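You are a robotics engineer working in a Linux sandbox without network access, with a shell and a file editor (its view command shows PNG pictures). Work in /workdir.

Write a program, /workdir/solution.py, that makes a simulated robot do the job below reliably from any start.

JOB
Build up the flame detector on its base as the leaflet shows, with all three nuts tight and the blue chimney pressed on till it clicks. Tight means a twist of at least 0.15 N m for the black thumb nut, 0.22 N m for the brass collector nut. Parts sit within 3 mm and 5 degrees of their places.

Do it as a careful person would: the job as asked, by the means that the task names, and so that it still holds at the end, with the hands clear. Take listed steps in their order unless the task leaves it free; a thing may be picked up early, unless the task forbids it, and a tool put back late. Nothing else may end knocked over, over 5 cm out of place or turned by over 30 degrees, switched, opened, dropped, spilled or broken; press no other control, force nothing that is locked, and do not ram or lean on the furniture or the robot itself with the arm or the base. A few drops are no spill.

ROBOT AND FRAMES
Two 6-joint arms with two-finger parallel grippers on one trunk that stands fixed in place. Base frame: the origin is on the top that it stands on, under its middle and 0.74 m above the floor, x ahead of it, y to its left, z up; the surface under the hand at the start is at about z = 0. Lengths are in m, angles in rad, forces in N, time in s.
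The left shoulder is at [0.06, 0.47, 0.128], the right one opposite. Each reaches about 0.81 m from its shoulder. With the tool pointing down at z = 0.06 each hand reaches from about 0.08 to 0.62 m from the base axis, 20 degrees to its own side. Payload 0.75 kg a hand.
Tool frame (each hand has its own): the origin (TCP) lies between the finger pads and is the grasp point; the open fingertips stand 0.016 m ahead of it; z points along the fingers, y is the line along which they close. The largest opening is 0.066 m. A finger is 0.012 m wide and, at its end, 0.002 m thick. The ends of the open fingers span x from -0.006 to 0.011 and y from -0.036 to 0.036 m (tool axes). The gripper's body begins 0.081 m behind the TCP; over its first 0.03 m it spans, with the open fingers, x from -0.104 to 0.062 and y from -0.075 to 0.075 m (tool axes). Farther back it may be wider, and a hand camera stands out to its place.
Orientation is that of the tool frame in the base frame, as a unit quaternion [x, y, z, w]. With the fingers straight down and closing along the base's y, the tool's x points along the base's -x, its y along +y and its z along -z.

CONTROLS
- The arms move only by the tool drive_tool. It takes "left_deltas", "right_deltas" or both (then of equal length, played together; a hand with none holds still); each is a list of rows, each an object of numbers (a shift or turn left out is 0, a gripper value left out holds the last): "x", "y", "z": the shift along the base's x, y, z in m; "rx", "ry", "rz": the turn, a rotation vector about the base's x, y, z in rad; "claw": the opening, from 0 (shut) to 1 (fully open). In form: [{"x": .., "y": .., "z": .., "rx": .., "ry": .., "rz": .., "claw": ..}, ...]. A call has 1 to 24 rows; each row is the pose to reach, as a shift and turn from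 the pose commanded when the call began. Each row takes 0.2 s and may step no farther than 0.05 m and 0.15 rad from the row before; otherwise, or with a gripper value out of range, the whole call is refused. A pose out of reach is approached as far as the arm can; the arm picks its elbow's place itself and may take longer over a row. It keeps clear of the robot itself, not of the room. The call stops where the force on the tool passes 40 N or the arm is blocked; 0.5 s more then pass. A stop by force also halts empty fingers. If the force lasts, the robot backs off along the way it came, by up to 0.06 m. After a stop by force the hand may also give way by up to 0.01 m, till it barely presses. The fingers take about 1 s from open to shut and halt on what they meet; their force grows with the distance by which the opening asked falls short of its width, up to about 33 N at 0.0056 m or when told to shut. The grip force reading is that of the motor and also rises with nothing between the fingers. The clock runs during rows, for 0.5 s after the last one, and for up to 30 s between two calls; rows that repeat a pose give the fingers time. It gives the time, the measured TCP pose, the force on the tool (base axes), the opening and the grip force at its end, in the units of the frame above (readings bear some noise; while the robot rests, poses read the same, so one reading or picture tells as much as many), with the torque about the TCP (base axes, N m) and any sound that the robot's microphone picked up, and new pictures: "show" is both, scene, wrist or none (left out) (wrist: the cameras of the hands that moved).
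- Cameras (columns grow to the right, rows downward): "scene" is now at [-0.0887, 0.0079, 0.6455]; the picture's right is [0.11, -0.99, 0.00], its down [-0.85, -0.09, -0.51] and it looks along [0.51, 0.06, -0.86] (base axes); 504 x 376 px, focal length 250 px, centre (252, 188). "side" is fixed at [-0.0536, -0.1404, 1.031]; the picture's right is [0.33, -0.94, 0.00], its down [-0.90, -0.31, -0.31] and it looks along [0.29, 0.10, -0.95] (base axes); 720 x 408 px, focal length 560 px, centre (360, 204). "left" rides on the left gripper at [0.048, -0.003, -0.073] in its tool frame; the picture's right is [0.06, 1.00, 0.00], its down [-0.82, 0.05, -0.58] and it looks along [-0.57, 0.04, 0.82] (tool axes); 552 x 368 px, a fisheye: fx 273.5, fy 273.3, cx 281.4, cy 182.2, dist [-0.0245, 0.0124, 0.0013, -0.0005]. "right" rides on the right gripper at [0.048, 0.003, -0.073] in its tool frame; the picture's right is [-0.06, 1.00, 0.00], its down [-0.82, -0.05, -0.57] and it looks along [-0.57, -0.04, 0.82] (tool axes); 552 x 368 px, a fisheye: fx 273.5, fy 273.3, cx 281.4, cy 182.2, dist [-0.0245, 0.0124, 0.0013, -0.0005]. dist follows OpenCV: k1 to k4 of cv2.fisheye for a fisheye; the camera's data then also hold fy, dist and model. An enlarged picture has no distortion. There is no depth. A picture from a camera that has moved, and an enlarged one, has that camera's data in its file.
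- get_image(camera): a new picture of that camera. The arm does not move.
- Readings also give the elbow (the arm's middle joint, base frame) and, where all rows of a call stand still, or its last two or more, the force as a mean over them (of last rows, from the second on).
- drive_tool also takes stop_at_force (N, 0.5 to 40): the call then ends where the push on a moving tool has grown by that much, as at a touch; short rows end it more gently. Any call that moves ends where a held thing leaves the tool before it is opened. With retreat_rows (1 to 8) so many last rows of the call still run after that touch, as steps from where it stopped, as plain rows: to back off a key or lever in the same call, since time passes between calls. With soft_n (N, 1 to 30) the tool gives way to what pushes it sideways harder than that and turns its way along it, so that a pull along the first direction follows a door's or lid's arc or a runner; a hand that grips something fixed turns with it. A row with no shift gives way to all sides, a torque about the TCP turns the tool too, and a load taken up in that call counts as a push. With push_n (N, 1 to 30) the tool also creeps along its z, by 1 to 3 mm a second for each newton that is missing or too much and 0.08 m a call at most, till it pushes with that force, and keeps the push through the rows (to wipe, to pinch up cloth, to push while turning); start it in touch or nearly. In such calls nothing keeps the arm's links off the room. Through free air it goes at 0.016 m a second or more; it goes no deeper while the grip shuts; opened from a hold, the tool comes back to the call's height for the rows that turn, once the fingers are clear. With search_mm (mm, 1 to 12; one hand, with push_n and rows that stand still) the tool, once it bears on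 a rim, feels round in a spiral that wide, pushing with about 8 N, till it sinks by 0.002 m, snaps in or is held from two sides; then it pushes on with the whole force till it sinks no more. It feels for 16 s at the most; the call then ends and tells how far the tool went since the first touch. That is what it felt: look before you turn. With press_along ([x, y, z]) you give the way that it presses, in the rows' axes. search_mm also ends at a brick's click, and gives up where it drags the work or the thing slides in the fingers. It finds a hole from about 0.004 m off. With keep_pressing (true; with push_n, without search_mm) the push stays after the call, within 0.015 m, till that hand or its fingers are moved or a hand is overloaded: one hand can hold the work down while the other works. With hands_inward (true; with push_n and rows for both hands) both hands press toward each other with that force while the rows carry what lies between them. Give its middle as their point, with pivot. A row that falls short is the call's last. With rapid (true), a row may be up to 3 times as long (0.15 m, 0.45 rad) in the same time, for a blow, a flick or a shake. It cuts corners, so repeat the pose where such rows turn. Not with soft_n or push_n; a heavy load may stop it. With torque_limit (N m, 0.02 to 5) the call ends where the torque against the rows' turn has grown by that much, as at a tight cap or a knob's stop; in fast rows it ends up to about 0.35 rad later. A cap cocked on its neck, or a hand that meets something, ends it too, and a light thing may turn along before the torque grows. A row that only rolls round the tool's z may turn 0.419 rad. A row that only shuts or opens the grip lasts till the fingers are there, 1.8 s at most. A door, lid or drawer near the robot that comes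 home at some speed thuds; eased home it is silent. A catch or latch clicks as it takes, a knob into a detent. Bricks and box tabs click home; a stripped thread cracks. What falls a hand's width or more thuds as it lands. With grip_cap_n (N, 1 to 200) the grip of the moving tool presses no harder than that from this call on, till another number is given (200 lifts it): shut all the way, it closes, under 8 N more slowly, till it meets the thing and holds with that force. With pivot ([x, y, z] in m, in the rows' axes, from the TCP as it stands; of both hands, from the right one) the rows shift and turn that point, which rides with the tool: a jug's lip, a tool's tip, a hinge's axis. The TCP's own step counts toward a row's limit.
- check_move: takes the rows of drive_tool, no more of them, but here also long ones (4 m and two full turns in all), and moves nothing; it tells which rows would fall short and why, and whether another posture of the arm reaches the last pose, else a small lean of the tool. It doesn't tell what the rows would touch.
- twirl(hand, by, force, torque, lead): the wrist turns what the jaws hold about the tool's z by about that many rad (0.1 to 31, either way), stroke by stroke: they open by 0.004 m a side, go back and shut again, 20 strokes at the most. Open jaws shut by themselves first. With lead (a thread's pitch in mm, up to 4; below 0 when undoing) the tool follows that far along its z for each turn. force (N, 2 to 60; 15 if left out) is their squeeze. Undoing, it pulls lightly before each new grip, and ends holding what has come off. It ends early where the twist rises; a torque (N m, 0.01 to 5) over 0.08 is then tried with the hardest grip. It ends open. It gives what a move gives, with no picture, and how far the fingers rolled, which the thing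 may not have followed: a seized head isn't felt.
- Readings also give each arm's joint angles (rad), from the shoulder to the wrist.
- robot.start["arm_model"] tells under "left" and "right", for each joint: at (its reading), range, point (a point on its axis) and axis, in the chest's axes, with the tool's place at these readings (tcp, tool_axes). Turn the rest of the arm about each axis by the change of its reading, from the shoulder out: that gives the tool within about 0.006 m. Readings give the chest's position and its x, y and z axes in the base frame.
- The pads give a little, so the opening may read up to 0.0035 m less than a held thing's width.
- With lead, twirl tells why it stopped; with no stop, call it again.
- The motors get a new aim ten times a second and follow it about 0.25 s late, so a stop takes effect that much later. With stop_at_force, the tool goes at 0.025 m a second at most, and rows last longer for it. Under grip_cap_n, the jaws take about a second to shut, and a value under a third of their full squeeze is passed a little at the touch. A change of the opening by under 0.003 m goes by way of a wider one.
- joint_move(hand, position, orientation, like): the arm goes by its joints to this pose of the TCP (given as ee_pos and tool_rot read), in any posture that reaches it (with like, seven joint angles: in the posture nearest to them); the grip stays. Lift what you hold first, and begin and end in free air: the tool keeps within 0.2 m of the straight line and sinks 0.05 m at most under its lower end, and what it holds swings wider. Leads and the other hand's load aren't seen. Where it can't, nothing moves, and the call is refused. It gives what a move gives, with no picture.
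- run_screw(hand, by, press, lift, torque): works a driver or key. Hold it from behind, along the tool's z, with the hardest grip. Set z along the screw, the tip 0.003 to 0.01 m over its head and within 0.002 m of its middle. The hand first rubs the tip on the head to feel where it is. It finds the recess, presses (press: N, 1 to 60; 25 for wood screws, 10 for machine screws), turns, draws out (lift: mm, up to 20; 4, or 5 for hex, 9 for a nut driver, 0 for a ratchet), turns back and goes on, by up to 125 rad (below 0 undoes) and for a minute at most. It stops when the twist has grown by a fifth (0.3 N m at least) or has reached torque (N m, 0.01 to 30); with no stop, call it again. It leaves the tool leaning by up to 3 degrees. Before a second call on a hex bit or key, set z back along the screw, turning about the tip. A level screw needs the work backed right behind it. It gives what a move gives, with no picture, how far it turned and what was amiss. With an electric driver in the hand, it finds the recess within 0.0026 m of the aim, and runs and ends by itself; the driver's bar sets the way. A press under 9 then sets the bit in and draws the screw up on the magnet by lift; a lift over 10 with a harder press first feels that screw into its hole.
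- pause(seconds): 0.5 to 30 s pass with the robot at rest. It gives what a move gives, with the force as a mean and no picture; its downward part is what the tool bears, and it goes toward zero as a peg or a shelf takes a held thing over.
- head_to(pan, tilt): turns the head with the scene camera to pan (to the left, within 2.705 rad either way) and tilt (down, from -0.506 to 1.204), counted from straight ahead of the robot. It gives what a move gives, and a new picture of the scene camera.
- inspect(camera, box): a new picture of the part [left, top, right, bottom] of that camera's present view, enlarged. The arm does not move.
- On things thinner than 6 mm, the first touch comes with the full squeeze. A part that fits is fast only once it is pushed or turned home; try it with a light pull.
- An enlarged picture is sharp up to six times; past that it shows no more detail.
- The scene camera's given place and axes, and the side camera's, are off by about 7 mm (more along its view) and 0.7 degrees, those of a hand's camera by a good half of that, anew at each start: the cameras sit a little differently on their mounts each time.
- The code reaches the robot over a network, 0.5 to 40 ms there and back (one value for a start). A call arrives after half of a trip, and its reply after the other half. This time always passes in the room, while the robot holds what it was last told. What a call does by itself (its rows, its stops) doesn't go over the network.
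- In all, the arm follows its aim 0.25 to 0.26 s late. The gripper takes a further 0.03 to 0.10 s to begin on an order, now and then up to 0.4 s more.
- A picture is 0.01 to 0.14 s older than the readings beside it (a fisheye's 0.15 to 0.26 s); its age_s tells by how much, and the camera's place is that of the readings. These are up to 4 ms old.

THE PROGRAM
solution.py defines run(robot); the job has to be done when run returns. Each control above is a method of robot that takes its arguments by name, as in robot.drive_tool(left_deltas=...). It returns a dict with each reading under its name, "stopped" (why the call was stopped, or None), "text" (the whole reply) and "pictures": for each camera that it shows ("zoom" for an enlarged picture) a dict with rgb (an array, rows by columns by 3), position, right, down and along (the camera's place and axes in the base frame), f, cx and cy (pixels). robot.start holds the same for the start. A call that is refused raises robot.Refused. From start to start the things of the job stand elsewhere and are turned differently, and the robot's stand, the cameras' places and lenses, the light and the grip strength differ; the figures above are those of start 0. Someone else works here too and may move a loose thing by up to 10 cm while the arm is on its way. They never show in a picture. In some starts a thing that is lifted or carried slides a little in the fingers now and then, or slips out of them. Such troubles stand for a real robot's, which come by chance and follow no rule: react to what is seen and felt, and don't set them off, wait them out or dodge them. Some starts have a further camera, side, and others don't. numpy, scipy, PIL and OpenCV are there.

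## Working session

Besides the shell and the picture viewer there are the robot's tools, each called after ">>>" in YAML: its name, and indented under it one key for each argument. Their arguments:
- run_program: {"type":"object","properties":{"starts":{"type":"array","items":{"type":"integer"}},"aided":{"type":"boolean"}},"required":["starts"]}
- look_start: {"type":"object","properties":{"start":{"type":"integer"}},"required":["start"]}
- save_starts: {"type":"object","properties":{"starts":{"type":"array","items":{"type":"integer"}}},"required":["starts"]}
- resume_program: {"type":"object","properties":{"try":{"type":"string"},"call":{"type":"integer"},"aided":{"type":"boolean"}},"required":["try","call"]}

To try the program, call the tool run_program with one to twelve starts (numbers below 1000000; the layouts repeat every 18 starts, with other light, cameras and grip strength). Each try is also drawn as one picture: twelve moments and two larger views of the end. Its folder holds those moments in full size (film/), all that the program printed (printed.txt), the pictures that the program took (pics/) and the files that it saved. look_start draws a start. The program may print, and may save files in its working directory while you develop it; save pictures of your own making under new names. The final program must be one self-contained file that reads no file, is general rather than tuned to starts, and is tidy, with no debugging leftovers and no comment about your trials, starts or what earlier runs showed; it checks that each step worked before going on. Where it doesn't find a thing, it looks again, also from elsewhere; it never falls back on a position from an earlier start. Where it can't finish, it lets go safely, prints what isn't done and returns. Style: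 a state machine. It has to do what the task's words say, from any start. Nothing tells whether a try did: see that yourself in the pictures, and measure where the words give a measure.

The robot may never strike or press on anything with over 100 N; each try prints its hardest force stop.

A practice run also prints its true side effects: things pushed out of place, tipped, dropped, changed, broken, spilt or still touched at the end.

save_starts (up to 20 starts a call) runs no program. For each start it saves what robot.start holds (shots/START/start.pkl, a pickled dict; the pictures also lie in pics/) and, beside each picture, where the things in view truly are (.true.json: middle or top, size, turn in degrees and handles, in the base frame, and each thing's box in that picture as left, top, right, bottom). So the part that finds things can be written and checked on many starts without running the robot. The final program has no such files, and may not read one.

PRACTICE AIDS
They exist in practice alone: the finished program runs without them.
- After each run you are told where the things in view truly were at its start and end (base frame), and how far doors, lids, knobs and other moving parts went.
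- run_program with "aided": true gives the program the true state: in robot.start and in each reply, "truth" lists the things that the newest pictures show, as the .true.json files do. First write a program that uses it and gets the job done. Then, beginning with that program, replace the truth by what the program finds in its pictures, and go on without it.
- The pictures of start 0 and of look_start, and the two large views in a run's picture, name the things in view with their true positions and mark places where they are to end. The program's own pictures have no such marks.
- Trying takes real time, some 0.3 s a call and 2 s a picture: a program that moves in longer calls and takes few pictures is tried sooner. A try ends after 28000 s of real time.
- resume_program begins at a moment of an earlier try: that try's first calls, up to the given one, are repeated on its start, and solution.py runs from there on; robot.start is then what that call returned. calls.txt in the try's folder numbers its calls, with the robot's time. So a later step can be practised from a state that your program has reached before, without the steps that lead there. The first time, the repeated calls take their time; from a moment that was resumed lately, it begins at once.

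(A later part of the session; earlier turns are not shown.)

```bash
cd /workdir && cat src/d_arm.py src/e_plan.py
```

```text
# ---------------------------------------------------------------------------
# An arm with its gripper and hand camera
# ---------------------------------------------------------------------------

FULL_OPENING = 66 * MM
FINGERTIP = 16 * MM
DOWN = np.diag([-1.0, 1.0, -1.0])
ROW_NAMES = ("x", "y", "z", "rx", "ry", "rz")
JOINT_RANGES = np.array([(-2.9, 2.9), (-1.5, 1.35), (0.4, 2.75), (-1.7, 1.7), (0.25, 2.1), (-2.9, 2.9)])
JOINT_PLAY = np.array([0.022, 0.045, 0.025, 0.025, 0.025, 0.03])
SHOULDER_PLAY = np.array([0, 0.028, 0, 0, 0, 0])
SLACK = 15 * MM
STRIDE = 30 * MM
ROLL_STIFFNESS = 6.8

# Sections of a finger in the tool frame (mm): z, least and greatest x, inner and outer y from the pad.
FINGER = np.array([(16, -1.6, 8.4, 0, 1.6), (-10, -10.8, 13.5, 2.5, 13.3), (-50, -25, 22, 6, 32), (-81, -25, 22, 6, 32)])


def fingers(opening):
    """Both fingers in the tool frame: their ends with edges, the rest as a screen."""
    solids = []
    for side in (-1, 1):
        end, middle, root = [[(x, side * (y + opening / 2 / MM), z) for y in (y0, y1) for x in (x1, x0)]
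                             for z, x0, x1, y0, y1 in FINGER[:3]]
        solids += [Hull(end + middle, [(0, 1), (0, 2), (1, 5), (2, 6)]), Hull(middle + root)]
    return Body(*solids)


@lru_cache(None)
def hand_points(opening):
    """Points on the gripper's outside, in the tool frame."""
    points = [grid(np.linspace(-104, 62, 12), np.linspace(-75, 75, 11), [-81]),
              grid(np.linspace(-104, 62, 7), np.linspace(-75, 75, 7), [-115]),
              grid([35, 48, 62], [-20, 0, 20], [-68]), grid([-45, 0, 45], [-45, 0, 45], [-150, -200])]
    for z in (16, 13, 10, 6, 2, -3, -10, -18, -28, -39, -52, -66):
        x0, x1, y0, y1 = [np.interp(-z, -FINGER[:, 0], FINGER[:, k]) for k in range(1, 5)]
        across = np.linspace(y0, y1, 3) + opening / 2 / MM
        points.append(grid(np.linspace(x0, x1, 5), np.r_[across, -across], [z]))
    return np.vstack(points) * MM


class Setback(Exception):
    """A step cannot go on as it was begun."""


class Arm:
    """Poses are those of the true tool: the joint readings corrected by the estimated offsets."""

    def __init__(self, robot, side):
        self.robot, self.side = robot, side
        model = robot.start["arm_model"][side]
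        shoulder, elbow, wrist, tcp = np.array([model["point"][k] for k in (1, 3, 5)] + [model["tcp"]])
        self.shoulder = shoulder + robot.start["chest position"]
        self.lengths = np.linalg.norm([elbow - shoulder, wrist - elbow, tcp - wrist], axis=1)
        self.offsets, self.clicked = np.zeros(6), False
        self.note(robot.start)
        self.command = self.forward(self.q)
        self.lens = robot.start["pictures"][side]
        self.mount = inv(self.tool) @ camera_pose(self.lens)

    def forward(self, q):
        upper, fore = about_z(q[0]) @ about_y(q[1]), about_z(q[0]) @ about_y(q[1] + q[2])
        R = fore @ about_z(q[3]) @ about_y(q[4]) @ about_z(q[5])
        return pose(self.shoulder + np.array([upper[:, 2], fore[:, 2], R[:, 2]]).T @ self.lengths, R)

    def joints(self, T):
        upper, fore, hand = self.lengths
        w = T[:3, 3] - hand * T[:3, 2] - self.shoulder
        bend = np.arccos(np.clip((w @ w - upper ** 2 - fore ** 2) / (2 * upper * fore), -1, 1))
        lean = np.arctan2(np.hypot(w[0], w[1]), w[2]) - np.arctan2(fore * np.sin(bend), upper + fore * np.cos(bend))
        R = (about_z(heading(w)) @ about_y(lean + bend)).T @ T[:3, :3]
        return np.array([heading(w), lean, bend, heading(R[:, 2]), np.arctan2(np.hypot(R[0, 2], R[1, 2]), R[2, 2]),
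                         np.arctan2(R[2, 1], -R[2, 0])])

    def leeway(self, q):
        """How far (rad) this posture keeps the joints from the ends of their useful ranges."""
        return min((q - self.offsets - JOINT_RANGES[:, 0]).min(), (JOINT_RANGES[:, 1] - q + self.offsets).min())

    def outward(self, point):
        return heading(point - self.shoulder)

    def note(self, reply):
        def reading(name):
            return reply[f"{self.side}_{name}"]
        self.q = self.joints(pose(reading("ee_pos"), Rotation.from_quat(reading("tool_rot")).as_matrix()))
        self.opening, self.squeeze = reading("grip_width"), reading("grip_force")
        self.joint_angles = reading("joint angles")
        self.force, self.torque = np.array(reading("contact_force")), np.array(reading("ft_torque"))

    @property
    def tool(self):
        return self.forward(self.q + self.offsets)

    def drive(self, steps, openings=None, **options):
        """One call of rows: steps from the present pose, with one opening for all or one for each."""
        rows = [dict(zip(ROW_NAMES, map(float, step))) for step in steps]
        if openings is not None:
            claws = np.broadcast_to(np.clip(np.array(openings) / FULL_OPENING, 0, 1), len(rows))
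            rows = [dict(row, claw=float(claw)) for row, claw in zip(rows, claws)]
        reply = self.robot.drive_tool(**{f"{self.side}_deltas": rows}, **options)
        self.note(reply)
        self.command = nudged(self.command, steps[-1])
        if reply["stopped"] or length(gap(self.command, self.forward(self.q))[3:]) > 6 * DEG:
            self.command = self.forward(self.q)
        self.clicked |= "snap" in reply["text"] or "click" in reply["text"]
        if reply["stopped"] and "left the tool" in reply["stopped"]:
            raise Setback("the part slipped out of the fingers")
        return reply

    def line(self, start, goal, pace=STRIDE):
        """Postures along a straight line, with the wrist turning the way its joints allow."""
        q0, q1, shift = self.joints(start), self.joints(goal), (goal - start)[:3, 3]
        count = int(length(shift) / pace) + 1
        while True:
            poses = [pose(start[:3, 3] + share * shift, self.forward(q0 + share * (q1 - q0))[:3, :3])
                     for share in np.linspace(0, 1, count + 1)]
            if max(length(gap(a, b)[3:]) for a, b in zip(poses, poses[1:])) < 0.12:
                return [self.joints(T) for T in poses[1:]]
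            count += 1 + count // 5

    def through(self, poses):
        """Postures from here through these poses, with a short rest at each."""
        postures = []
        for start, goal in zip([self.tool, *poses], poses):
            postures += self.line(start, goal) + [self.joints(goal)]
        return postures

    def play(self, postures, opening=None):
        """Moves through free air along these postures, in as many calls as it takes."""
        while postures:
            count = len(postures) % 22 or 22
            batch = self.line(self.tool, self.forward(postures[0]), 45 * MM) + postures[1:count]
            origin, postures = self.forward(self.q), batch[24:] + postures[count:]
            reply = self.drive([gap(origin, self.forward(q - self.offsets)) for q in batch[:24]], opening)
            if reply["stopped"]:
                raise Setback(f"the {self.side} arm was stopped on its way")

    def run_up(self, goal):
        """The joint offsets from which every joint meets the goal as it will go on moving on the way down."""
        onward = self.joints(shifted(goal, -2 * MM * Z)) - self.joints(goal)
        moves = np.abs(onward) > 2e-4
        return -np.where(moves, np.sign(onward), 0.8) * np.maximum(np.abs(onward) * 8, JOINT_PLAY)

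    def approach(self, goal, via=(), straight=0.0, opening=None):
        """Comes down to the goal, the last stretch straight, with the friction and play of all joints taken up."""
        above = shifted(goal, straight * Z)
        q, back = self.joints(above), self.run_up(above)
        if straight and not via:
            via = [shifted(self.tool, (straight + SLACK) * Z)]
        postures = self.through([*via, self.forward(q + back)]) + [q + share * back for share in (0.7, 0.4, 0.15)]
        self.play(postures + self.line(above, goal, 8 * MM) + [self.joints(goal)] * 2, opening)

    def settle(self, goal, within, tries, straight=0.0, point=np.zeros(3)):
        """Repeats the approach until this point of the tool rests at its goal; each try allows a little more.
        A small miss is partly chance, so only a part of it is made up for."""
        for attempt in range(tries):
            step = gap(self.tool, goal)
            self.approach(nudged(self.tool, step * (0.6 if length(step[:3]) < 2.5 * MM else 1)), straight=straight)
            miss = apply(goal, point) - apply(self.tool, point)
            if length(miss[:2]) < within * (1 + 0.15 * attempt) and abs(miss[2]) < 2.5 * MM \
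                    and length(gap(self.tool, goal)[3:]) < 1.2 * DEG:
                return
        if length(miss[:2]) > 3 * MM or abs(miss[2]) > 6 * MM:
            raise Setback(f"the {self.side} hand does not get to its place")

    def push(self, shift, force):
        """Moves straight on by this shift, or until the hand meets this force."""
        count = int(np.clip(length(shift) / MM, 2, 22))
        steps = [np.r_[shift * min(k, count) / count, 0, 0, 0] for k in range(1, count + 2)]
        return self.drive(steps, stop_at_force=force)

    def rise(self, height, way=Z):
        """Lifts the hand straight. The shoulder takes up its play first, or the other joints would swing the hand."""
        origin = self.forward(self.q)
        shares = np.linspace(0, 1, min(int(height / (8 * MM)) + 2, 22))
        postures = [self.joints(shifted(origin, way * height * share)) - SHOULDER_PLAY for share in (*shares, 1)]
        self.drive([gap(origin, self.forward(q)) for q in postures])

    def pin_command(self):
        """Commands the pose that is read. A stop leaves the command unknown, and a roll must be about its very axis."""
        T = self.forward(self.q)
        self.note(self.robot.joint_move(hand=self.side, position=T[:3, 3].tolist(), like=list(self.joint_angles),
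                                        orientation=Rotation.from_matrix(T[:3, :3]).as_quat().tolist()))
        self.command = T

    def roll(self, strokes, force=200, sink=0.0):
        """Rolls the wrist alone. For each (opening, angle from here) the fingers are set, then the hand rolls there.
        Gives the twist against a forward roll at the end, from the motors' torque and from the wrist's lag."""
        axis, here, steps, openings = self.command[:3, 2], 0.0, [], []
        for opening, turn in strokes:
            turns = np.linspace(here, turn, int(np.ceil(abs(turn - here) / 0.41)) + 1)
            steps += [np.r_[axis * sink * (len(steps) + k > 0), axis * a] for k, a in enumerate(turns)]
            openings += [opening] * len(turns)
            here = turn
        if self.drive(steps + steps[-1:] * 2, openings + openings[-1:] * 2, grip_cap_n=force)["stopped"]:
            raise Setback("the hand was stopped while it turned")
        return 0.35 * -self.torque @ axis + 0.65 * ROLL_STIFFNESS * (self.joints(self.command) - self.q)[5]

    def grip(self, opening, force=200):
        self.drive(np.zeros((2, 6)), opening, grip_cap_n=force)

    def look(self, points, margin):
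        """An enlarged picture of the hand camera round these points."""
        camera = self.tool @ self.mount
        local = apply(inv(camera), points)
        off_axis = np.arctan2(np.hypot(local[:, 0], local[:, 1]), local[:, 2])
        bent = off_axis * np.polyval([*self.lens["dist"][::-1], 1], off_axis ** 2)
        pixels = self.lens["f"] * (bent / np.hypot(local[:, 0], local[:, 1]))[:, None] * local[:, :2]
        pixels += self.lens["cx"], self.lens["cy"]
        margin *= self.lens["f"] / np.linalg.norm(local, axis=1).mean()
        size = np.array(self.lens["rgb"].shape[1::-1])
        low, high = np.clip(pixels.min(0) - margin, 0, size), np.clip(pixels.max(0) + margin, 0, size)
        half = np.clip((high - low) / 2, 35, 180)
        centre = np.clip((low + high) / 2, half, size - half)
        reply = self.robot.inspect(camera=self.side, box=[int(v) for v in (*(centre - half), *(centre + half))])
        return View(reply["pictures"]["zoom"], camera)

    def hand(self, opening=None):
        return fingers(self.opening if opening is None else opening), self.tool

    def find_fingers(self):
        """Corrects the camera's place on the hand by where it sees the fingertips."""
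        body, T = self.hand()
        view = self.look(apply(T, grid([-0.02, 0.015], [-0.6 * self.opening, 0.6 * self.opening], [0.01])), 8 * MM)
        found = locate(view, body, nearer_and_farther(view, T, (0.9, 0.95, 1, 1.05, 1.1)), 14 * MM,
                       Belief(6 * MM, 0.1 * DEG), peaks=1)
        if found.support > 0.6:
            self.mount = inv(found.T) @ view.T
        return found.support > 0.6


# ---------------------------------------------------------------------------
# What stands on the table, and planning the hands' poses among it
# ---------------------------------------------------------------------------

ROOMY = 8 * MM
NOTHING = (np.inf, None)
SIGHTS = grid([-0.008, 0.008], [-0.008, 0.008], [0.0, 0.015])


class Backdrop:
    """What stands behind the work, known by the line where it begins on the table: it is taken to be both a wall as
    high as the tub and a board that leans back like the leaflet."""

    def __init__(self, ys=(0.0,), xs=(1.0,)):
        self.ys, self.xs, self.corners = ys, xs, grid([0.3, 1], [-0.7, 0.7], [0])

    def distance(self, points):
        beyond, z = points[:, 0] - np.interp(points[:, 1], self.ys, self.xs), points[:, 2]
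        wall = np.maximum(-beyond, z - 78 * MM)
        board = np.maximum(z * np.sin(27 * DEG) - beyond * np.cos(27 * DEG), z - 0.27)
        return np.minimum(wall, board)

    def hides(self, points, eye):
        """Whether the lines of sight to these points meet the table behind where it begins."""
        ground = eye + (points - eye) * eye[2] / np.maximum(eye[2] - points[:, 2:], 1e-3)
        return ground[:, 0] > np.interp(ground[:, 1], self.ys, self.xs) - 3 * MM


class World:
    def __init__(self, arms):
        self.base, self.fitted, self.loose, self.boards, self.backdrop = None, [], [], [], Backdrop()
        self.robot = [(POLE, np.eye(4))] + [(ARM_FOOT, pose([*arm.shoulder[:2], 0])) for arm in arms]

    def assembly(self):
        """The base with what is fitted to it, in the base's frame."""
        return Body(*BASE.members, *[(thing.kind.body, thing.T) for thing in self.fitted])

    def missing(self, kind):
        """How many parts of a kind are neither fitted nor known to lie about."""
        return sum(step.kind is kind for step in STEPS) - sum(thing.kind is kind for thing in self.fitted + self.loose)

    def fixtures(self):
        return self.boards + ([(self.assembly(), self.base)] if self.base is not None else [])

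    def ground(self, point):
        """The height of what a part at this place would lie on."""
        column = grid([point[0]], [point[1]], np.arange(52.5, 0, -1) * MM)
        inside = np.zeros(len(column), bool)
        for body, T in self.fixtures():
< truncated lines 284-294 >
...is pose is above what lies beneath its lowest side."""
        points = apply(T, kind.points)
        lowest = points[:, 2].min()
        return lowest - self.ground(points[points[:, 2] < lowest + 2 * MM].mean(0))

    def rested(self, kind, T, eye):
        """The pose moved along the line of sight until the part lies on something."""
        for _ in range(2):
            ray = apply(T, kind.middle) - eye
            T = shifted(T, -ray * self.hovering(kind, T) / ray[2])
        return T

    def spare(self, points, margins, without=None):
        """The least room that these points have beyond their margins."""
        least = min(ROOMY, (np.minimum(points[:, 2], self.backdrop.distance(points)) - margins).min())
        solids = [(body, T, T[:2, 3], 0.14) for body, T in self.robot + self.fixtures()]
        solids += [(thing.kind.body, thing.T, thing.middle[:2], thing.kind.radius)
                   for thing in self.loose if thing is not without]
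        for body, T, centre, radius in solids:
            near = np.hypot(*(points[:, :2] - centre).T) < radius + margins + ROOMY
            if body is not POLE:
                near &= points[:, 2] < 0.19
            if near.any():
                least = min(least, (body.distance(apply(inv(T), points[near])) - margins[near]).min())
        return least

    def room(self, T, opening, without=None, load=np.zeros((0, 3))):
        """The room that a hand has at this pose, with these points of a load in the tool frame."""
        points = np.vstack([hand_points(round(opening, 3)), load])
        return self.spare(apply(T, points), MM + 0.06 * np.linalg.norm(points - FINGERTIP * Z, axis=1), without)


def cramp(room):
    """The cost of having only this much room."""
    return np.inf if room < -3.5 * MM else (max(0, 5 * MM - room) / (4 * MM)) ** 2


def strain(arm, T):
    """The cost of a tool pose: near the joints' limits, leaning, or with the camera looking from low down."""
    q = arm.joints(T)
    leeway, lean = arm.leeway(q), np.arccos(np.clip(-T[2, 2], -1, 1))
    if leeway < 0.08:
        return np.inf
    sight = T[2, :3] @ [0.45, 0, -0.89]
    return 5 * max(0, 0.35 - leeway) + (lean / 0.7) ** 2 + 0.04 * q[5] ** 2 + 3 * max(0, 0.5 - sight)


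def cheapest(options, further, patience=np.inf):
    """Of (cost, option) pairs, the best (cost, result) once further(option) has given more cost and the result."""
    winner = NOTHING
    for tried, (cost, option) in enumerate(sorted(options, key=lambda pair: pair[0])):
        if cost >= winner[0] or (tried > patience and winner is not NOTHING):
            break
        more, result = further(option)
        if cost + more < winner[0]:
            winner = cost + more, result
    return winner


def hold_of(kind, turn, lean, depth):
    """The part's pose in the tool frame for a grasp turned about the part's axis and leaning from it."""
    return inv(pose(kind.waist, about_z(turn) @ about_y(lean) @ DOWN) @ pose([-kind.aside, 0, depth - FINGERTIP]))


def squeezed(kind, held):
    """The pose in the tool frame that a part takes up once the pads press on it."""
    across = heading(held[1, :3])
    R = swing(held[:3, :3] @ level(across + kind.off_flat(across)), Y) @ held[:3, :3]
    return pose(apply(held, kind.waist) * [1, 0, 1] - R @ kind.waist, R)


def fitting(kind, target, held, like):
    """The tool pose that brings a held part to the target; a round part keeps the tool turned much as like is."""
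    if kind.keyed:
        return target @ inv(held)
    R = like[:3, :3] @ held[:3, :3]
    return pose(target[:3, 3], swing(R[:, 2], target[:3, 2]) @ R) @ inv(held)


def on_table(kind, R):
    """The pose of a part that is turned so and touches the table, with its middle over the origin."""
    T = pose(-R @ kind.middle, R)
    return shifted(T, -apply(T, kind.points)[:, 2].min() * Z)


def layings(kind, held):
    """Ways to lay a held part on the table, upright or on its side, as (cost, tool pose, the part's pose at rest).
    A squat part may be let go short of that pose and falls the rest of the way."""
    rests = [(0, np.eye(3))]
    if not kind.keyed and not kind.two_ended:
        rests += [(8, about_y(np.pi / 2) @ about_z(side * np.pi / 2 - heading(held[1, :3]))) for side in (1, -1)]
    for cost, R in rests:
        pointing = R @ held[2, :3]
        for short in np.array([0, 15, 28] if kind.radius < kind.width else [0]) * DEG:
            T = on_table(kind, rot(unit(np.cross(pointing, -Z)) * min(short, angle(pointing, -Z))) @ R) @ inv(held)
            if apply(T, hand_points(round(kind.width + 8 * MM, 3)))[:, 2].min() > -MM:
                yield cost + 4 * short, T, on_table(kind, R)


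def nearly_from_the_top(arm, held):
    return (0, None) if angle(held[:3, 2], -Z) < 62 * DEG else NOTHING


class Grasp:
    """A way to take a part: the arm, the part's pose in its tool, the opening, and the way in from above."""

    def __init__(self, arm, thing, held, opening):
        self.arm, self.held, self.opening = arm, held, min(opening, FULL_OPENING)
        T = thing.T @ inv(held)
        self.up = unit(Z - T[:3, 1] * T[2, 1])
        self.rise = (thing.points @ self.up).max() - (apply(T, hand_points(0)[-360:]) @ self.up).min() + 4 * MM

    def tool(self, T, above=0.0):
        return shifted(T @ inv(self.held), self.up * above)


class Planner:
    def __init__(self, world, arms):
        self.world, self.arms = world, arms

    def seating(self, arm, step, held, without=None):
        """The best tool pose for letting a held part go on the assembly, with the place in the camera's sight."""
        target, assembly = self.world.base @ step.raised(step.let_go), self.world.assembly()
        poses = [target @ pose(R=about_z(turn)) @ inv(held) for turn in all_round(1 if step.kind.keyed else 24)]

        def further(T):
            above = shifted(T, (step.clear - step.let_go + 25 * MM) * Z)
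            if arm.leeway(arm.joints(above)) < 0:
                return NOTHING
            eye = apply(inv(self.world.base) @ T, arm.mount[:3, 3])
            blind = assembly.hides(apply(step.raised(step.entry), SIGHTS), eye).mean()
            return cramp(self.world.room(T, step.kind.width + 8 * MM, without)) + 5 * blind, T
        return cheapest([(1.5 * strain(arm, T), T) for T in poses], further)

    def spots(self, thing):
        """Free places on the table, near the base, for putting a part down."""
        places = grid(np.arange(0.09, 0.4, 0.02), np.arange(-0.3, 0.31, 0.02), [0.02])
        places = places[np.argsort(np.linalg.norm(places - self.world.base[:3, 3], axis=1))]
        ring = np.array([level(a) * share for a in all_round(12) for share in (0.5, 1)]) * (thing.kind.radius + 0.02)
        found = []
        for place in places:
            points = place + ring - 12 * MM * Z
            if len(found) < 10 and all(length(place - other) > 0.05 for other in found) \
                    and self.world.spare(points, np.zeros(len(points)), thing) > 2 * MM:
                found.append(place)
        return found

    def resting(self, arm, step, thing, held, spots, known):
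        """The best pose at which to let a held part go on the table, so that it is easier to fit from there."""
        options = []
        for cost, T, rest in layings(thing.kind, held):
            for number, spot in enumerate(spots):
                for turn in all_round(12):
                    there = pose(spot * [1, 1, 0], about_z(turn))
                    key = number, turn if thing.kind.keyed or rest[2, 2] < 0.5 else None
                    options.append((cost + strain(arm, there @ T), (there @ T, key, there @ rest)))

        def further(option):
            T, key, rest = option
            cost = cramp(self.world.room(T, thing.kind.width + 8 * MM, thing))
            if cost < np.inf and key not in known:
                laid = Thing(thing.kind, rest)
                known[key] = (self.direct(step, laid, thing) if rest[2, 2] > 0.5 else
                              self.grasping(laid, nearly_from_the_top, thing))[0]
            return (cost + known[key], T) if cost < np.inf else NOTHING
        return cheapest(options, further, patience=25)

    def parting(self, arm, thing, held):
        """A pose for laying a held part on the table just as it hangs."""
        options = []
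        for spot in self.spots(thing):
            for turn in all_round(12):
                T = pose(spot, about_z(turn) @ arm.tool[:3, :3])
                T = shifted(T, -apply(T, np.vstack([apply(held, thing.kind.points), hand_points(0)]))[:, 2].min() * Z)
                options.append((min(50, strain(arm, T)), T))
        return cheapest(options, lambda T: (min(20, cramp(self.world.room(T, arm.opening + 8 * MM))), T))[1]

    def grasping(self, thing, onward, without):
        """The best grasp, counting the cost of going on with it: onward(arm, held)."""
        kind = thing.kind
        hovering = self.world.hovering(kind, thing.T)
        T = shifted(thing.T, -hovering * Z) if abs(hovering) < 4 * MM else thing.T
        start = heading(T[2, :3]) if abs(T[2, 2]) < 0.97 and not len(kind.flats) else 0.0
        options, known = [], {}
        for turn in start + all_round(24):
            off_flat = abs(kind.off_flat(turn + np.pi / 2))
            slope = abs(T[2, :3] @ level(turn + np.pi / 2))
            if off_flat > (0.01 if kind.keyed else 1) or slope > 0.7:
                continue
            for lean in np.array([0, 12, 24, 36, 48, 60, 75, 90, 110, 130, 150]) * DEG:
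                for signed in {lean, -lean}:
                    for depth in kind.depths:
                        held = hold_of(kind, turn, signed, depth)
                        tool = T @ inv(held)
                        cost = 0.3 * lean + 2 * off_flat + 6 * slope + 2.2 * (1 - depth / kind.depths[0])
                        key = signed, depth, turn if kind.keyed else 0
                        if tool[2, 2] < -0.4:
                            options += [(cost + strain(arm, tool), (arm, held, key)) for arm in self.arms]

        def further(option):
            arm, held, key = option
            if kind.body.distance(apply(inv(held), hand_points(round(kind.width + 3 * MM, 3)))).min() < 0.4 * MM:
                return NOTHING
            choices = []
            for narrow, play in enumerate((15 * MM, 9 * MM)):
                grasp = Grasp(arm, Thing(kind, T), held, kind.width + play)
                choices.append((cramp(self.world.room(grasp.tool(T), grasp.opening, without)) + 0.5 * narrow, grasp))
            cost, grasp = min(choices, key=lambda pair: pair[0])
            above = grasp.tool(T, grasp.rise)
            q = arm.joints(above) + arm.run_up(above)
            if cost == np.inf or arm.leeway(q) < 0:
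                return NOTHING
            cost += min(3, cramp(self.world.room(arm.forward(q), grasp.opening, without)))
            if (arm, key) not in known:
                known[arm, key] = onward(arm, held)[0]
            return cost + known[arm, key], grasp
        return cheapest(options, further)

    def direct(self, step, thing, without):
        return self.grasping(thing, lambda arm, held: self.seating(arm, step, held, without), without)

    def plan(self, step, thing):
        """The best grasp for fitting a part, or failing that for moving it to where it can be fitted from."""
        cost, grasp = self.direct(step, thing, thing)
        if thing.kind.two_ended and thing.T[2, 2] < 0.3:
            turned = Thing(thing.kind, thing.T @ thing.kind.end_over_end)
            if self.direct(step, turned, thing)[0] < cost:
                thing.T, (cost, grasp) = turned.T, self.direct(step, turned, thing)
        if grasp is None:
            spots, known = self.spots(thing), {}
            cost, grasp = self.grasping(thing, lambda arm, held: self.resting(arm, step, thing, held, spots, known),
                                        thing)
        if grasp is None:
            cost, grasp = self.grasping(thing, lambda arm, held: (30, None), thing)
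        return cost, grasp

    def turning(self, step):
        """The arm, its tool's pose in the base's frame and the angle through which it can roll from there, for taking
        a part on its seat from straight above."""
        kind, options = step.kind, []
        for arm in self.arms:
            outward = arm.outward(self.world.base[:3, 3]) - heading(self.world.base[:3, 0])
            poses = [step.seat @ inv(hold_of(kind, outward + turn, 0, kind.depths[0] + MM))
                     for turn in np.arange(150, -151, -5) * DEG]
            costs = np.array([strain(arm, self.world.base @ T) + min(9, cramp(
                self.world.room(self.world.base @ T, kind.width + 7 * MM) + 2 * MM)) for T in poses])
            for count in range(6, 31, 2) if step.twist else (0,):
                options += [(costs[k:k + count + 1].max() + (20 / count if count else 0), (arm, poses[k], count * 5 * DEG))
                            for k in range(len(poses) - count)]
        return min(options, key=lambda pair: pair[0])[1]

    def viewpoint(self, arms, point, distance, turn=0.0, least_lean=0.0):
        """The best arm and pose for looking at a point from this far beyond the tool, turned from the plain view."""
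        options = []
        for arm in arms:
            for lean in least_lean + np.array([0, 15, 30]) * DEG:
                for aside in wrap(all_round(12)):
                    R = about_z(arm.outward(point)) @ about_y(-lean) @ about_z(turn + aside) @ DOWN
                    for back in (0, 0.03, 0.06):
                        T = pose(point - R @ [-0.01, 0, distance + back], R)
                        options.append((strain(arm, T) + abs(aside) + 20 * back, (arm, T)))
        return cheapest(options, lambda option: (cramp(self.world.room(option[1], 0.05) - 3 * MM), option))

    def route(self, arm, goal, opening, load):
        """Poses through which the hand gets over to above the goal, no higher than it must."""
        start = arm.tool
        halfway = arm.forward((arm.joints(start) + arm.joints(goal)) / 2)
        hanging = max((np.vstack([hand_points(0), load]) @ -T[2, :3]).max() for T in (start, goal))
        options = []
        for height in hanging + np.arange(0.06, 0.23, 0.02):
            ends = [shifted(T, max(0, height - T[2, 3]) * Z) for T in (start, goal)]
            detour = pose([0.21, (start[1, 3] + goal[1, 3]) / 2, max(T[2, 3] for T in ends)], halfway[:3, :3])
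            options += [(10 * height, ends), (10 * height + 1, [ends[0], detour, ends[1]])]

        def further(poses):
            postures = [arm.joints(poses[0])] + [q for a, b in zip(poses, poses[1:]) for q in arm.line(a, b)]
            room = min(self.world.room(arm.forward(q), opening, None, load) for q in postures)
            return ((ROOMY - room) / (2 * MM)) ** 2 + 30 * max(0, -min(map(arm.leeway, postures))), poses
        return [shifted(T, SLACK * Z) for T in cheapest(options, further)[1]]
```

```bash
cd /workdir && cat src/f_scene.py; sed -n 1,200p src/g_job.py
```

```text
# ---------------------------------------------------------------------------
# Finding the things on the table
# ---------------------------------------------------------------------------

TABLE = grid([-0.03, 0.58], [-0.54, 0.54], [0.0])
WORK_AREA = grid([-0.02, 0.46], [-0.48, 0.48], [0, 0.05])
WITHIN_REACH = Prism(rectangle(-20, 550, -490, 490), -1, 0)
CELL = 0.75 * MM
TILE = np.array([126, 94])
PLAIN_FIRST = GASKET, BRASS_NUT, CHIMNEY, HOUSING, INSULATOR, THUMB_NUT, TUBE, JET
LIKELY, SEEN = 0.2, 0.3
ON_THE_TABLE = Belief([0.01, 0.01, MM], np.array([0.2, 0.2, 4]) * DEG)


def overhead(pictures, T):
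    """Pictures from one place, joined in the first one's light and redrawn as if the camera looked straight down.
    T is the first picture's pose."""
    eye, size = T[:3, 3], tuple((np.ptp(TABLE, axis=0)[1::-1] / CELL).astype(int))
    centre = (TABLE.max(0) - eye)[1::-1] / CELL
    down, rgb = pose(eye, np.column_stack([-Y, -X, -Z])), None

    def lens(f, cx, cy):
        return np.array([[f, 0, cx - 0.5], [0, f, cy - 0.5], [0, 0, 1]])
    for picture in pictures:
        turn = (inv(T @ inv(camera_pose(pictures[0])) @ camera_pose(picture)) @ down)[:3, :3]
        H = lens(picture["f"], picture["cx"], picture["cy"]) @ turn @ np.linalg.inv(lens(eye[2] / CELL, *centre))
        drawn = cv2.warpPerspective(picture["rgb"].astype(np.float32), H, size, borderValue=[np.nan] * 3,
                                    flags=cv2.INTER_LINEAR | cv2.WARP_INVERSE_MAP)
        if rgb is None:
            rgb = first = drawn
        else:
            gain = np.nanmedian((first[::4, ::4] + 1) / (drawn[::4, ::4] + 1), axis=(0, 1))
            rgb = np.where(np.isnan(drawn), rgb, drawn * gain)
    rgb = np.where(np.isnan(rgb), np.nanmedian(rgb[::8, ::8], axis=(0, 1)), rgb).clip(0, 255).astype(np.uint8)
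    return View(dict(rgb=rgb, f=eye[2] / CELL, cx=centre[0], cy=centre[1]), down)


def grown(mask, pixels):
    disc = cv2.getStructuringElement(cv2.MORPH_ELLIPSE, (2 * abs(pixels) + 1,) * 2)
    return (cv2.dilate if pixels > 0 else cv2.erode)(mask.astype(np.uint8), disc) > 0


def like_most_of(view, area):
    """Where the picture has the colour of most of this area, as (in light or in shadow, in light)."""
    colour = np.log(cv2.blur(view.rgb, (3, 3)).astype(np.float32) + 4)
    difference = colour - np.median(colour[area][::7], axis=0)
    brighter = difference.mean(2)
    alike = (np.ptp(difference, axis=2) < 0.13) & (brighter < 0.22)
    return alike, alike & (brighter > -0.2)


def hidden_by(view, screens, grow=0):
    return np.any([view.covered(body, T, grow) for body, T in screens], 0)


def foreground(view, world, screens, behind):
    """Where the picture shows something other than the table, the fixtures and soft shadows."""
    scale = view.f / view.depth(view.on_level(view.size / 2, 0.02)) * MM
    sharp, rims = view.sharp(), np.zeros_like(behind)
    known = hidden_by(view, [*world.robot, *screens, (world.assembly(), world.base),
                             *[(Body(body.members[1]), T) for body, T in world.boards]], int(2 * scale))
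    boards = [view.covered(BOARD, T) for _, T in world.boards]
    table, lit = like_most_of(view, ~np.any([known, behind, *boards], 0))
    for board, (_, T) in zip(boards, world.boards):
        if (board & ~known).sum() > 200:
            outer, inner = grown(board, int(3 * scale)), grown(board, -int(3 * scale))
            own, own_lit = like_most_of(view, board & ~known)
            label = view.covered(BOARD_LABEL, T) & grown(view.coloured(WHITE), int(3 * scale))
            table, lit = (table & ~inner) | (own & outer) | label, (lit & ~inner) | (own_lit & outer)
            rims |= view.covered(BOARD_RIM, T, int(2 * scale)) | label
    textured = grown(grown(sharp & ~known & ~rims, int(5 * scale)), -int(5 * scale))
    other = ~known & (~table | (textured & ~lit))
    thick = grown(grown(other, -int(3 * scale)), int(7 * scale))
    return grown(grown(other & (thick | ~grown(known, int(5 * scale)) & ~grown(rims, int(2 * scale))), -1), 1)


def shows(view, kind, found, hand):
    """Whether a fit has found its part. The gasket's outline is much like the block's, so its colour must show too."""
    if kind is not GASKET:
        return found.support > SEEN
    inside = view.covered(kind.body, found.T) & ~view.covered(*hand)
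    return found.support > SEEN and (view.coloured(kind.colour) & inside).sum() > 0.55 * inside.sum()


def candidates(view, world, kind, unexplained, behind, screens, count, belief):
    """Fits of a kind of part at the places where the picture has most of its colour, the likeliest first."""
    size = int(1.3 * kind.radius * view.f / view.depth(view.on_level(view.size / 2, 0.02))) | 1
    pixels = (unexplained & view.coloured(kind.colour)).astype(np.float32)
    heat = cv2.GaussianBlur(pixels * (grown(view.sharp(), size // 8) & ~behind), (0, 0), size / 3)
    found = []
    for _ in range(count):
        _, warmth, _, pixel = cv2.minMaxLoc(heat)
        if warmth < 0.04:
            break
        cv2.circle(heat, pixel, size * 4 // 5, 0, -1)
        middle = world.met(view.eye, view.ray(pixel), kind.middle[2])
        fitted = locate(view, kind.body, kind.ways_to_lie(middle, 12), 0.7 * kind.radius, belief, screens, 1, 6,
                        lambda T: world.rested(kind, T, view.eye))
        inside = view.covered(kind.body, fitted.T)
        fitted.support = (fitted.support + 2 * firmness(view, kind.body, fitted.T, screens)) / 3
        fitted.support *= min(1.0, pixels[inside].sum() / max(0.45 * inside.sum(), 1))
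        found.append(fitted)
    return sorted(found, key=lambda fitted: -fitted.support)


class Scene:
    """Surveys the table with the head's camera."""

    def __init__(self, robot, world):
        self.robot, self.world, self.doubted = robot, world, []
        self.pictures, self.view, self.correction = [], None, np.eye(4)

    def photograph(self):
        whole = self.robot.head_to(pan=0.0, tilt=1.08)["pictures"]["scene"]
        view = View(whole, camera_pose(whole))
        pixels = view.project(WORK_AREA)
        low, high = np.clip([pixels.min(0), pixels.max(0)], 0, view.size)
        counts = np.ceil((high - low - 8) / (TILE - 8)).astype(int)
        corners = grid(*[np.linspace(low[k], high[k] - TILE[k], counts[k]) for k in (0, 1)])
        boxes = [[int(v) for v in (*corner, *(corner + TILE))] for corner in corners]
        self.pictures = [whole] + [self.robot.inspect(camera="scene", box=box)["pictures"]["zoom"] for box in boxes]
        self.redraw()

    def redraw(self):
        self.view = overhead(self.pictures, self.correction @ camera_pose(self.pictures[0]))

    def correct(self, change):
        """Moves the camera by this change, then by what the base and the robot's own feet say of its pose."""
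        world = self.world
        self.correction = change @ self.correction
        self.redraw()
        landmarks = Body((world.assembly(), world.base), *[(Body(body.members[0]), T) for body, T in world.robot[1:]])
        belief = Belief(np.array([3, 3, 7]) * MM, 0.6 * DEG, point=world.base[:3, 3])
        found = fit([self.view], landmarks, np.eye(4), belief, world.robot[1:], (16, 12, 8, 6, 4, 3))
        self.correction = inv(found.T) @ self.correction
        self.redraw()

    def find_base(self, view, screens=()):
        body = self.world.assembly()
        guesses = [pose([0.23, 0, BASE_FEET], about_z(a)) for a in np.arange(-28, 29, 4) * DEG]
        found = locate(view, body, guesses, 0.16, ON_THE_TABLE, screens,
                       adjust=lambda T: pose(view.on_level(view.project(T[:3, 3]), BASE_FEET), T[:3, :3]))
        return levelled(found.T, BASE_FEET) if found.support > SEEN else None

    def find_boards(self, view):
        boards = []
        for body, side in ((HOUSING_BOARD, 1), (COLLECTOR_BOARD, -1)):
            place = self.world.base[:3, 3] * [1, 1, 0] + side * 0.26 * Y
            guesses = [pose(place, about_z(a)) for a in np.arange(-15, 16, 3) * DEG]
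            found = locate(view, body, guesses, 0.07, ON_THE_TABLE,
                           adjust=lambda T: pose(view.on_level(view.project(T[:3, 3]), 0), T[:3, :3]))
            if found.support > 0.25:
                boards.append((body, levelled(found.T, 0)))
        return boards

    def find_backdrop(self, view, free):
        """Follows each column of the view from behind the work down to where the table shows."""
        first, last = [int(view.project(np.array([x, 0, 0]))[1]) for x in (0.55, self.world.base[0, 3] + 0.12)]
        shows = grown(free, -3)[first:last]
        rows = np.where(shows.any(0), shows.argmax(0), last - first).astype(np.float32)
        rows = first + cv2.dilate(median_filter(rows, 61)[None], np.ones((1, 25)))[0]
        points = np.array([view.on_level((column, rows[column]), 0) for column in range(len(rows) - 1, 0, -8)])
        self.world.backdrop = Backdrop(points[:, 1], points[:, 0])

    def find_parts(self, view, kinds, screens=(), caught=False):
        """Adds to the loose parts those of these kinds that the view shows: on the table, or caught on the assembly.
        Gives where they are in the picture."""
        world, taken = self.world, np.zeros(view.size[::-1], bool)
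        behind = view.covered(world.backdrop, np.eye(4)) | ~view.covered(WITHIN_REACH, np.eye(4))
        unexplained = foreground(view, world, [*screens, *[(thing.kind.body, thing.T) for thing in world.loose]], behind)
        if caught:
            unexplained |= view.covered(world.assembly(), world.base, 8) & ~hidden_by(view, screens)
            screens = [*screens, (world.assembly(), world.base)]
        others = self.doubted + [Thing(thing.kind, world.base @ thing.T) for thing in world.fitted]
        for kind in [kind for kind in kinds if world.missing(kind)]:
            belief = Belief(np.array([5, 5, 8 if caught else 2]) * MM, (15 if caught else 8) * DEG, point=kind.middle)
            count = 2 * world.missing(kind) + 5
            for found in candidates(view, world, kind, unexplained & ~taken, behind, screens, count, belief):
                thing = Thing(kind, kind.upright(found.T), caught)
                apart = all(length(thing.middle - other.middle) > 14 * MM
                            for other in world.loose + [other for other in others if other.kind is kind])
                sunk = caught and world.hovering(kind, found.T) < -5 * MM
                if apart and not sunk and world.missing(kind) and found.support > (SEEN if caught else LIKELY):
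                    world.loose.append(thing)
                    taken |= view.covered(kind.body, found.T, 4)
        return taken

    def study(self, kinds):
        """Finds the boards, the backdrop and the loose parts of these kinds."""
        world, view = self.world, self.view
        table = like_most_of(view, np.ones(view.size[::-1], bool))[0]
        world.boards, world.loose = self.find_boards(view), []
        self.find_backdrop(view, table)
        if kinds:
            self.find_backdrop(view, table | self.find_parts(view, kinds))


# ---------------------------------------------------------------------------
# The job as a state machine: each state is a method that gives the next one
# ---------------------------------------------------------------------------

SETBACKS_A_STEP = 14
TRIES_A_GRASP = 4
BASE_CORNERS = grid([-0.04, 0.04], [-0.07, 0.07], [0.03])
SEARCH_PLACES = grid([0.13, 0.33], [-0.11, 0.11, -0.33, 0.33], [0.0])
ABOUT_THERE = Belief(4 * MM, 1.5 * DEG)
GUIDING_FORCE = 8
CLICK_FORCE = 30
PAD_FRICTION = 0.55
SLIPPING_TWIST = 0.27
PITCH = 1 * MM


class Job:
    def __init__(self, robot):
        self.robot = robot
        self.arms = [Arm(robot, side) for side in ("left", "right")]
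        self.arm, self.other = self.arms
        self.world = World(self.arms)
        self.planner = Planner(self.world, self.arms)
        self.scene = Scene(robot, self.world)
        self.link = np.zeros(3)     # the shift from the watching arm's frame to the working arm's
        self.base = None            # the base as the working arm last saw it
        self.thing = None           # the part in work
        self.held = None            # its pose in the tool, while it is held
        self.tries = 0              # how often it has been brought over its place with this grasp
        self.fast = False           # whether it has been tightened or has clicked
        self.calibrated, self.base_from_head = False, None
        self.setbacks = [0] * (len(STEPS) + 1)

    @property
    def step(self):
        return STEPS[len(self.world.fitted)]

    def run(self):
        state = self.survey
        while state is not None:
            try:
                state = state()
            except (Setback, self.robot.Refused, ValueError) as trouble:
                print(f"Step {min(len(self.world.fitted) + 1, len(STEPS))}: {trouble}.")
                if state in (self.give_up, self.finish):
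                    return
                state = self.again(self.recover)

    def again(self, state):
        """Counts a setback. Gives the state that is to make up for it, unless there have been too many."""
        self.setbacks[len(self.world.fitted)] += 1
        return state if self.setbacks[len(self.world.fitted)] <= SETBACKS_A_STEP else self.give_up

    # ----- States

    def survey(self):
        """The head's camera looks over the table; if it does not find the base, the hands' cameras look for it."""
        world, scene = self.world, self.scene
        self.park()
        scene.photograph()
        base = self.base_from_head = scene.find_base(scene.view)
        for arm in self.arms:
            if base is None:
                self.go(arm, pose([0.22, 0.2 * arm.shoulder[1], 0.24], DOWN))
                base = scene.find_base(arm.look(grid([0.08, 0.38], [-0.15, 0.15], [0]), 0), [arm.hand()])
                self.park()
        if base is None:
            raise Setback("the base is not to be seen")
        if not self.calibrated or length(gap(base, world.base)[:3]) > 8 * MM or abs(gap(base, world.base)[5]) > 4 * DEG:
            world.base = base
        scene.study(PLAIN_FIRST if self.calibrated else ())
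        return self.calibrate if not self.calibrated else self.choose if self.held is None else self.carry

    def calibrate(self):
        """Each hand camera sees the base from several sides, which gives the offsets of the joints."""
        sightings, rough = [], self.world.base
        for arm in self.arms:
            found_fingers = False
            for turn, lean, distance in ((0, 0.4, 0.11), (0.9, 0.1, 0.08), (0, 0, 0.08), (-0.9, 0.1, 0.08)):
                self.go_and_look([arm], apply(self.world.base, 0.04 * Z), distance, turn, lean, 45 * MM)
                found_fingers = found_fingers or arm.find_fingers()
                view, T = arm.look(apply(self.world.base, BASE_CORNERS), 0.012), self.world.base
                guesses = [U @ pose(R=about_z(a)) for U in nearer_and_farther(view, T) for a in (-0.06, 0, 0.06)]
                found = locate(view, BASE, guesses, 0.035, Belief(0.02, 0.1), [arm.hand()], keep=4)
                if found.support > 0.45:
                    sightings.append((arm, arm.q, inv(found.T) @ arm.tool))
                    self.solve_offsets(sightings, rough)
            if sum(seen[0] is arm for seen in sightings) < 2:
                raise Setback(f"the {arm.side} hand's camera does not find the base")
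        self.scene.correct(np.eye(4) if self.base_from_head is None else self.world.base @ inv(self.base_from_head))
        self.scene.study(PLAIN_FIRST)
        self.calibrated = True
        return self.choose

    def choose(self):
        """Chooses a part for the step and has a hand camera find just how it lies."""
        plans = [(*self.planner.plan(self.step, thing), thing)
                 for thing in self.world.loose if thing.kind is self.step.kind]
        if not plans:
            return self.search
        _, grasp, self.thing = min(plans, key=lambda plan: plan[0])
        distance = 0.04 + min(self.thing.kind.radius, 0.035)
        for turn in (0.0, 1.2):
            self.go_and_look([grasp.arm] if grasp else self.arms, self.thing.middle, distance, turn)
            if self.examine(rough=True):
                return self.pick
        print(f"The {self.thing.kind.name} is not where it was seen.")
        self.scene.doubted.append(self.thing)
        return self.again(self.survey)

    def search(self):
        """The hands' cameras look for the step's part: in its place, caught on the assembly, then all over the table."""
        kind, middle = self.step.kind, apply(self.world.base, 0.05 * Z)
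        self.go_and_look(self.arms, apply(self.world.base @ self.step.seat, kind.middle), 0.07, 0.0, watched=True)
        if self.observe_placed() is not None:
            return self.check
        for point, arms, caught in [(middle, [arm], True) for arm in (self.arm, self.other)] \
                + [(place, self.arms, False) for place in SEARCH_PLACES]:
            if self.planner.viewpoint(arms, point, 0.1)[1] is not None:
                self.go_and_look(arms, point, 0.1, 0.0)
                view = self.arm.look(point + grid([-0.11, 0.11], [-0.11, 0.11], [0]), 0)
                self.scene.find_parts(view, [kind], [self.arm.hand()], caught)
            if any(thing.kind is kind for thing in self.world.loose):
                return self.choose
        print(f"No {kind.name} is to be seen.")
        self.scene.doubted = []
        return self.again(self.survey)

    def pick(self):
        thing, kind = self.thing, self.thing.kind
        for _ in range(3):
            grasp, planned = self.planner.plan(self.step, thing)[1], thing.T
            if grasp is None:
                raise Setback(f"no hand can get at the {kind.name}")
            arm = grasp.arm
            self.employ(arm, thing.middle, watched=False)
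            self.go(arm, grasp.tool(thing.T, grasp.rise + 10 * MM), grasp.opening)
            if not self.examine(rough=False):
                raise Setback(f"the {kind.name} is no longer where it was")
            if length(gap(planned, thing.T)[:3]) < 6 * MM and length(gap(planned, thing.T)[3:]) < 12 * DEG:
                break
        else:
            raise Setback(f"it is not clear how the {kind.name} lies")
        arm.settle(grasp.tool(thing.T, grasp.rise), 0.9 * MM, 4)
        goal = grasp.tool(thing.T)
        to_ground = apply(goal, FINGERTIP * Z)[2] - self.world.ground(apply(goal, [0, grasp.opening / 2, 0]))
        for _ in range(2):
            to_go = gap(arm.tool, goal)[:3] @ -grasp.up
            if to_go > 2 * MM:
                arm.push(-grasp.up * (to_go + (4 * MM if to_ground < 2 * MM else 0)), 7)
        if gap(arm.tool, goal)[:3] @ -grasp.up > 4 * MM:
            raise Setback(f"the fingers met something on their way to the {kind.name}")
        held = squeezed(kind, inv(arm.tool) @ thing.T)
        arm.grip(0)
        if not self.holding():
            raise Setback(f"the fingers missed the {kind.name}")
        self.held, self.tries, self.fast, self.scene.doubted = held, 0, False, []
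        self.world.loose.remove(thing)
        self.lift()
        return self.carry

    def carry(self):
        """Sees how the part sits in the fingers."""
        arm, kind = self.arm, self.thing.kind
        T = arm.tool @ self.held
        found = self.find_held(arm.look(apply(T, kind.points), 7 * MM), T)
        if found.support > SEEN:
            self.held = inv(arm.tool) @ found.T
        return self.hover

    def hover(self):
        """Brings the part over its place, if it can be fitted as it is held."""
        arm, step, held = self.arm, self.step, self.held
        seating = self.planner.seating(arm, step, held)[1]
        self.tries += 1
        if seating is None or self.tries > TRIES_A_GRASP:
            return self.set_down
        self.employ(arm, seating[:3, 3], watched=True)
        self.base = self.world.base
        self.go(arm, fitting(step.kind, self.target(step.clear + 14 * MM), held, seating))
        self.observe_held()
        return self.insert if angle(held[:3, 2], self.held[:3, 2]) < 5 * DEG else self.hover

    def insert(self):
        """Lines the part up with its mate, lowers it and lets it go if it has entered."""
        arm, step, kind = self.arm, self.step, self.step.kind

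        def line_up(within, tries):
            goal = fitting(kind, self.target(step.entry + 3.5 * MM), self.held, arm.tool)
            arm.settle(goal, within, tries, step.clear - step.entry, self.held[:3, 3])
        line_up(1.5 * MM, 4)
        held = self.held
        self.observe_held()
        if angle(held[:3, 2], self.held[:3, 2]) > 5 * DEG:
            self.lift()
            return self.hover
        line_up(0.55 * MM, 8)
        arm.clicked = False
```

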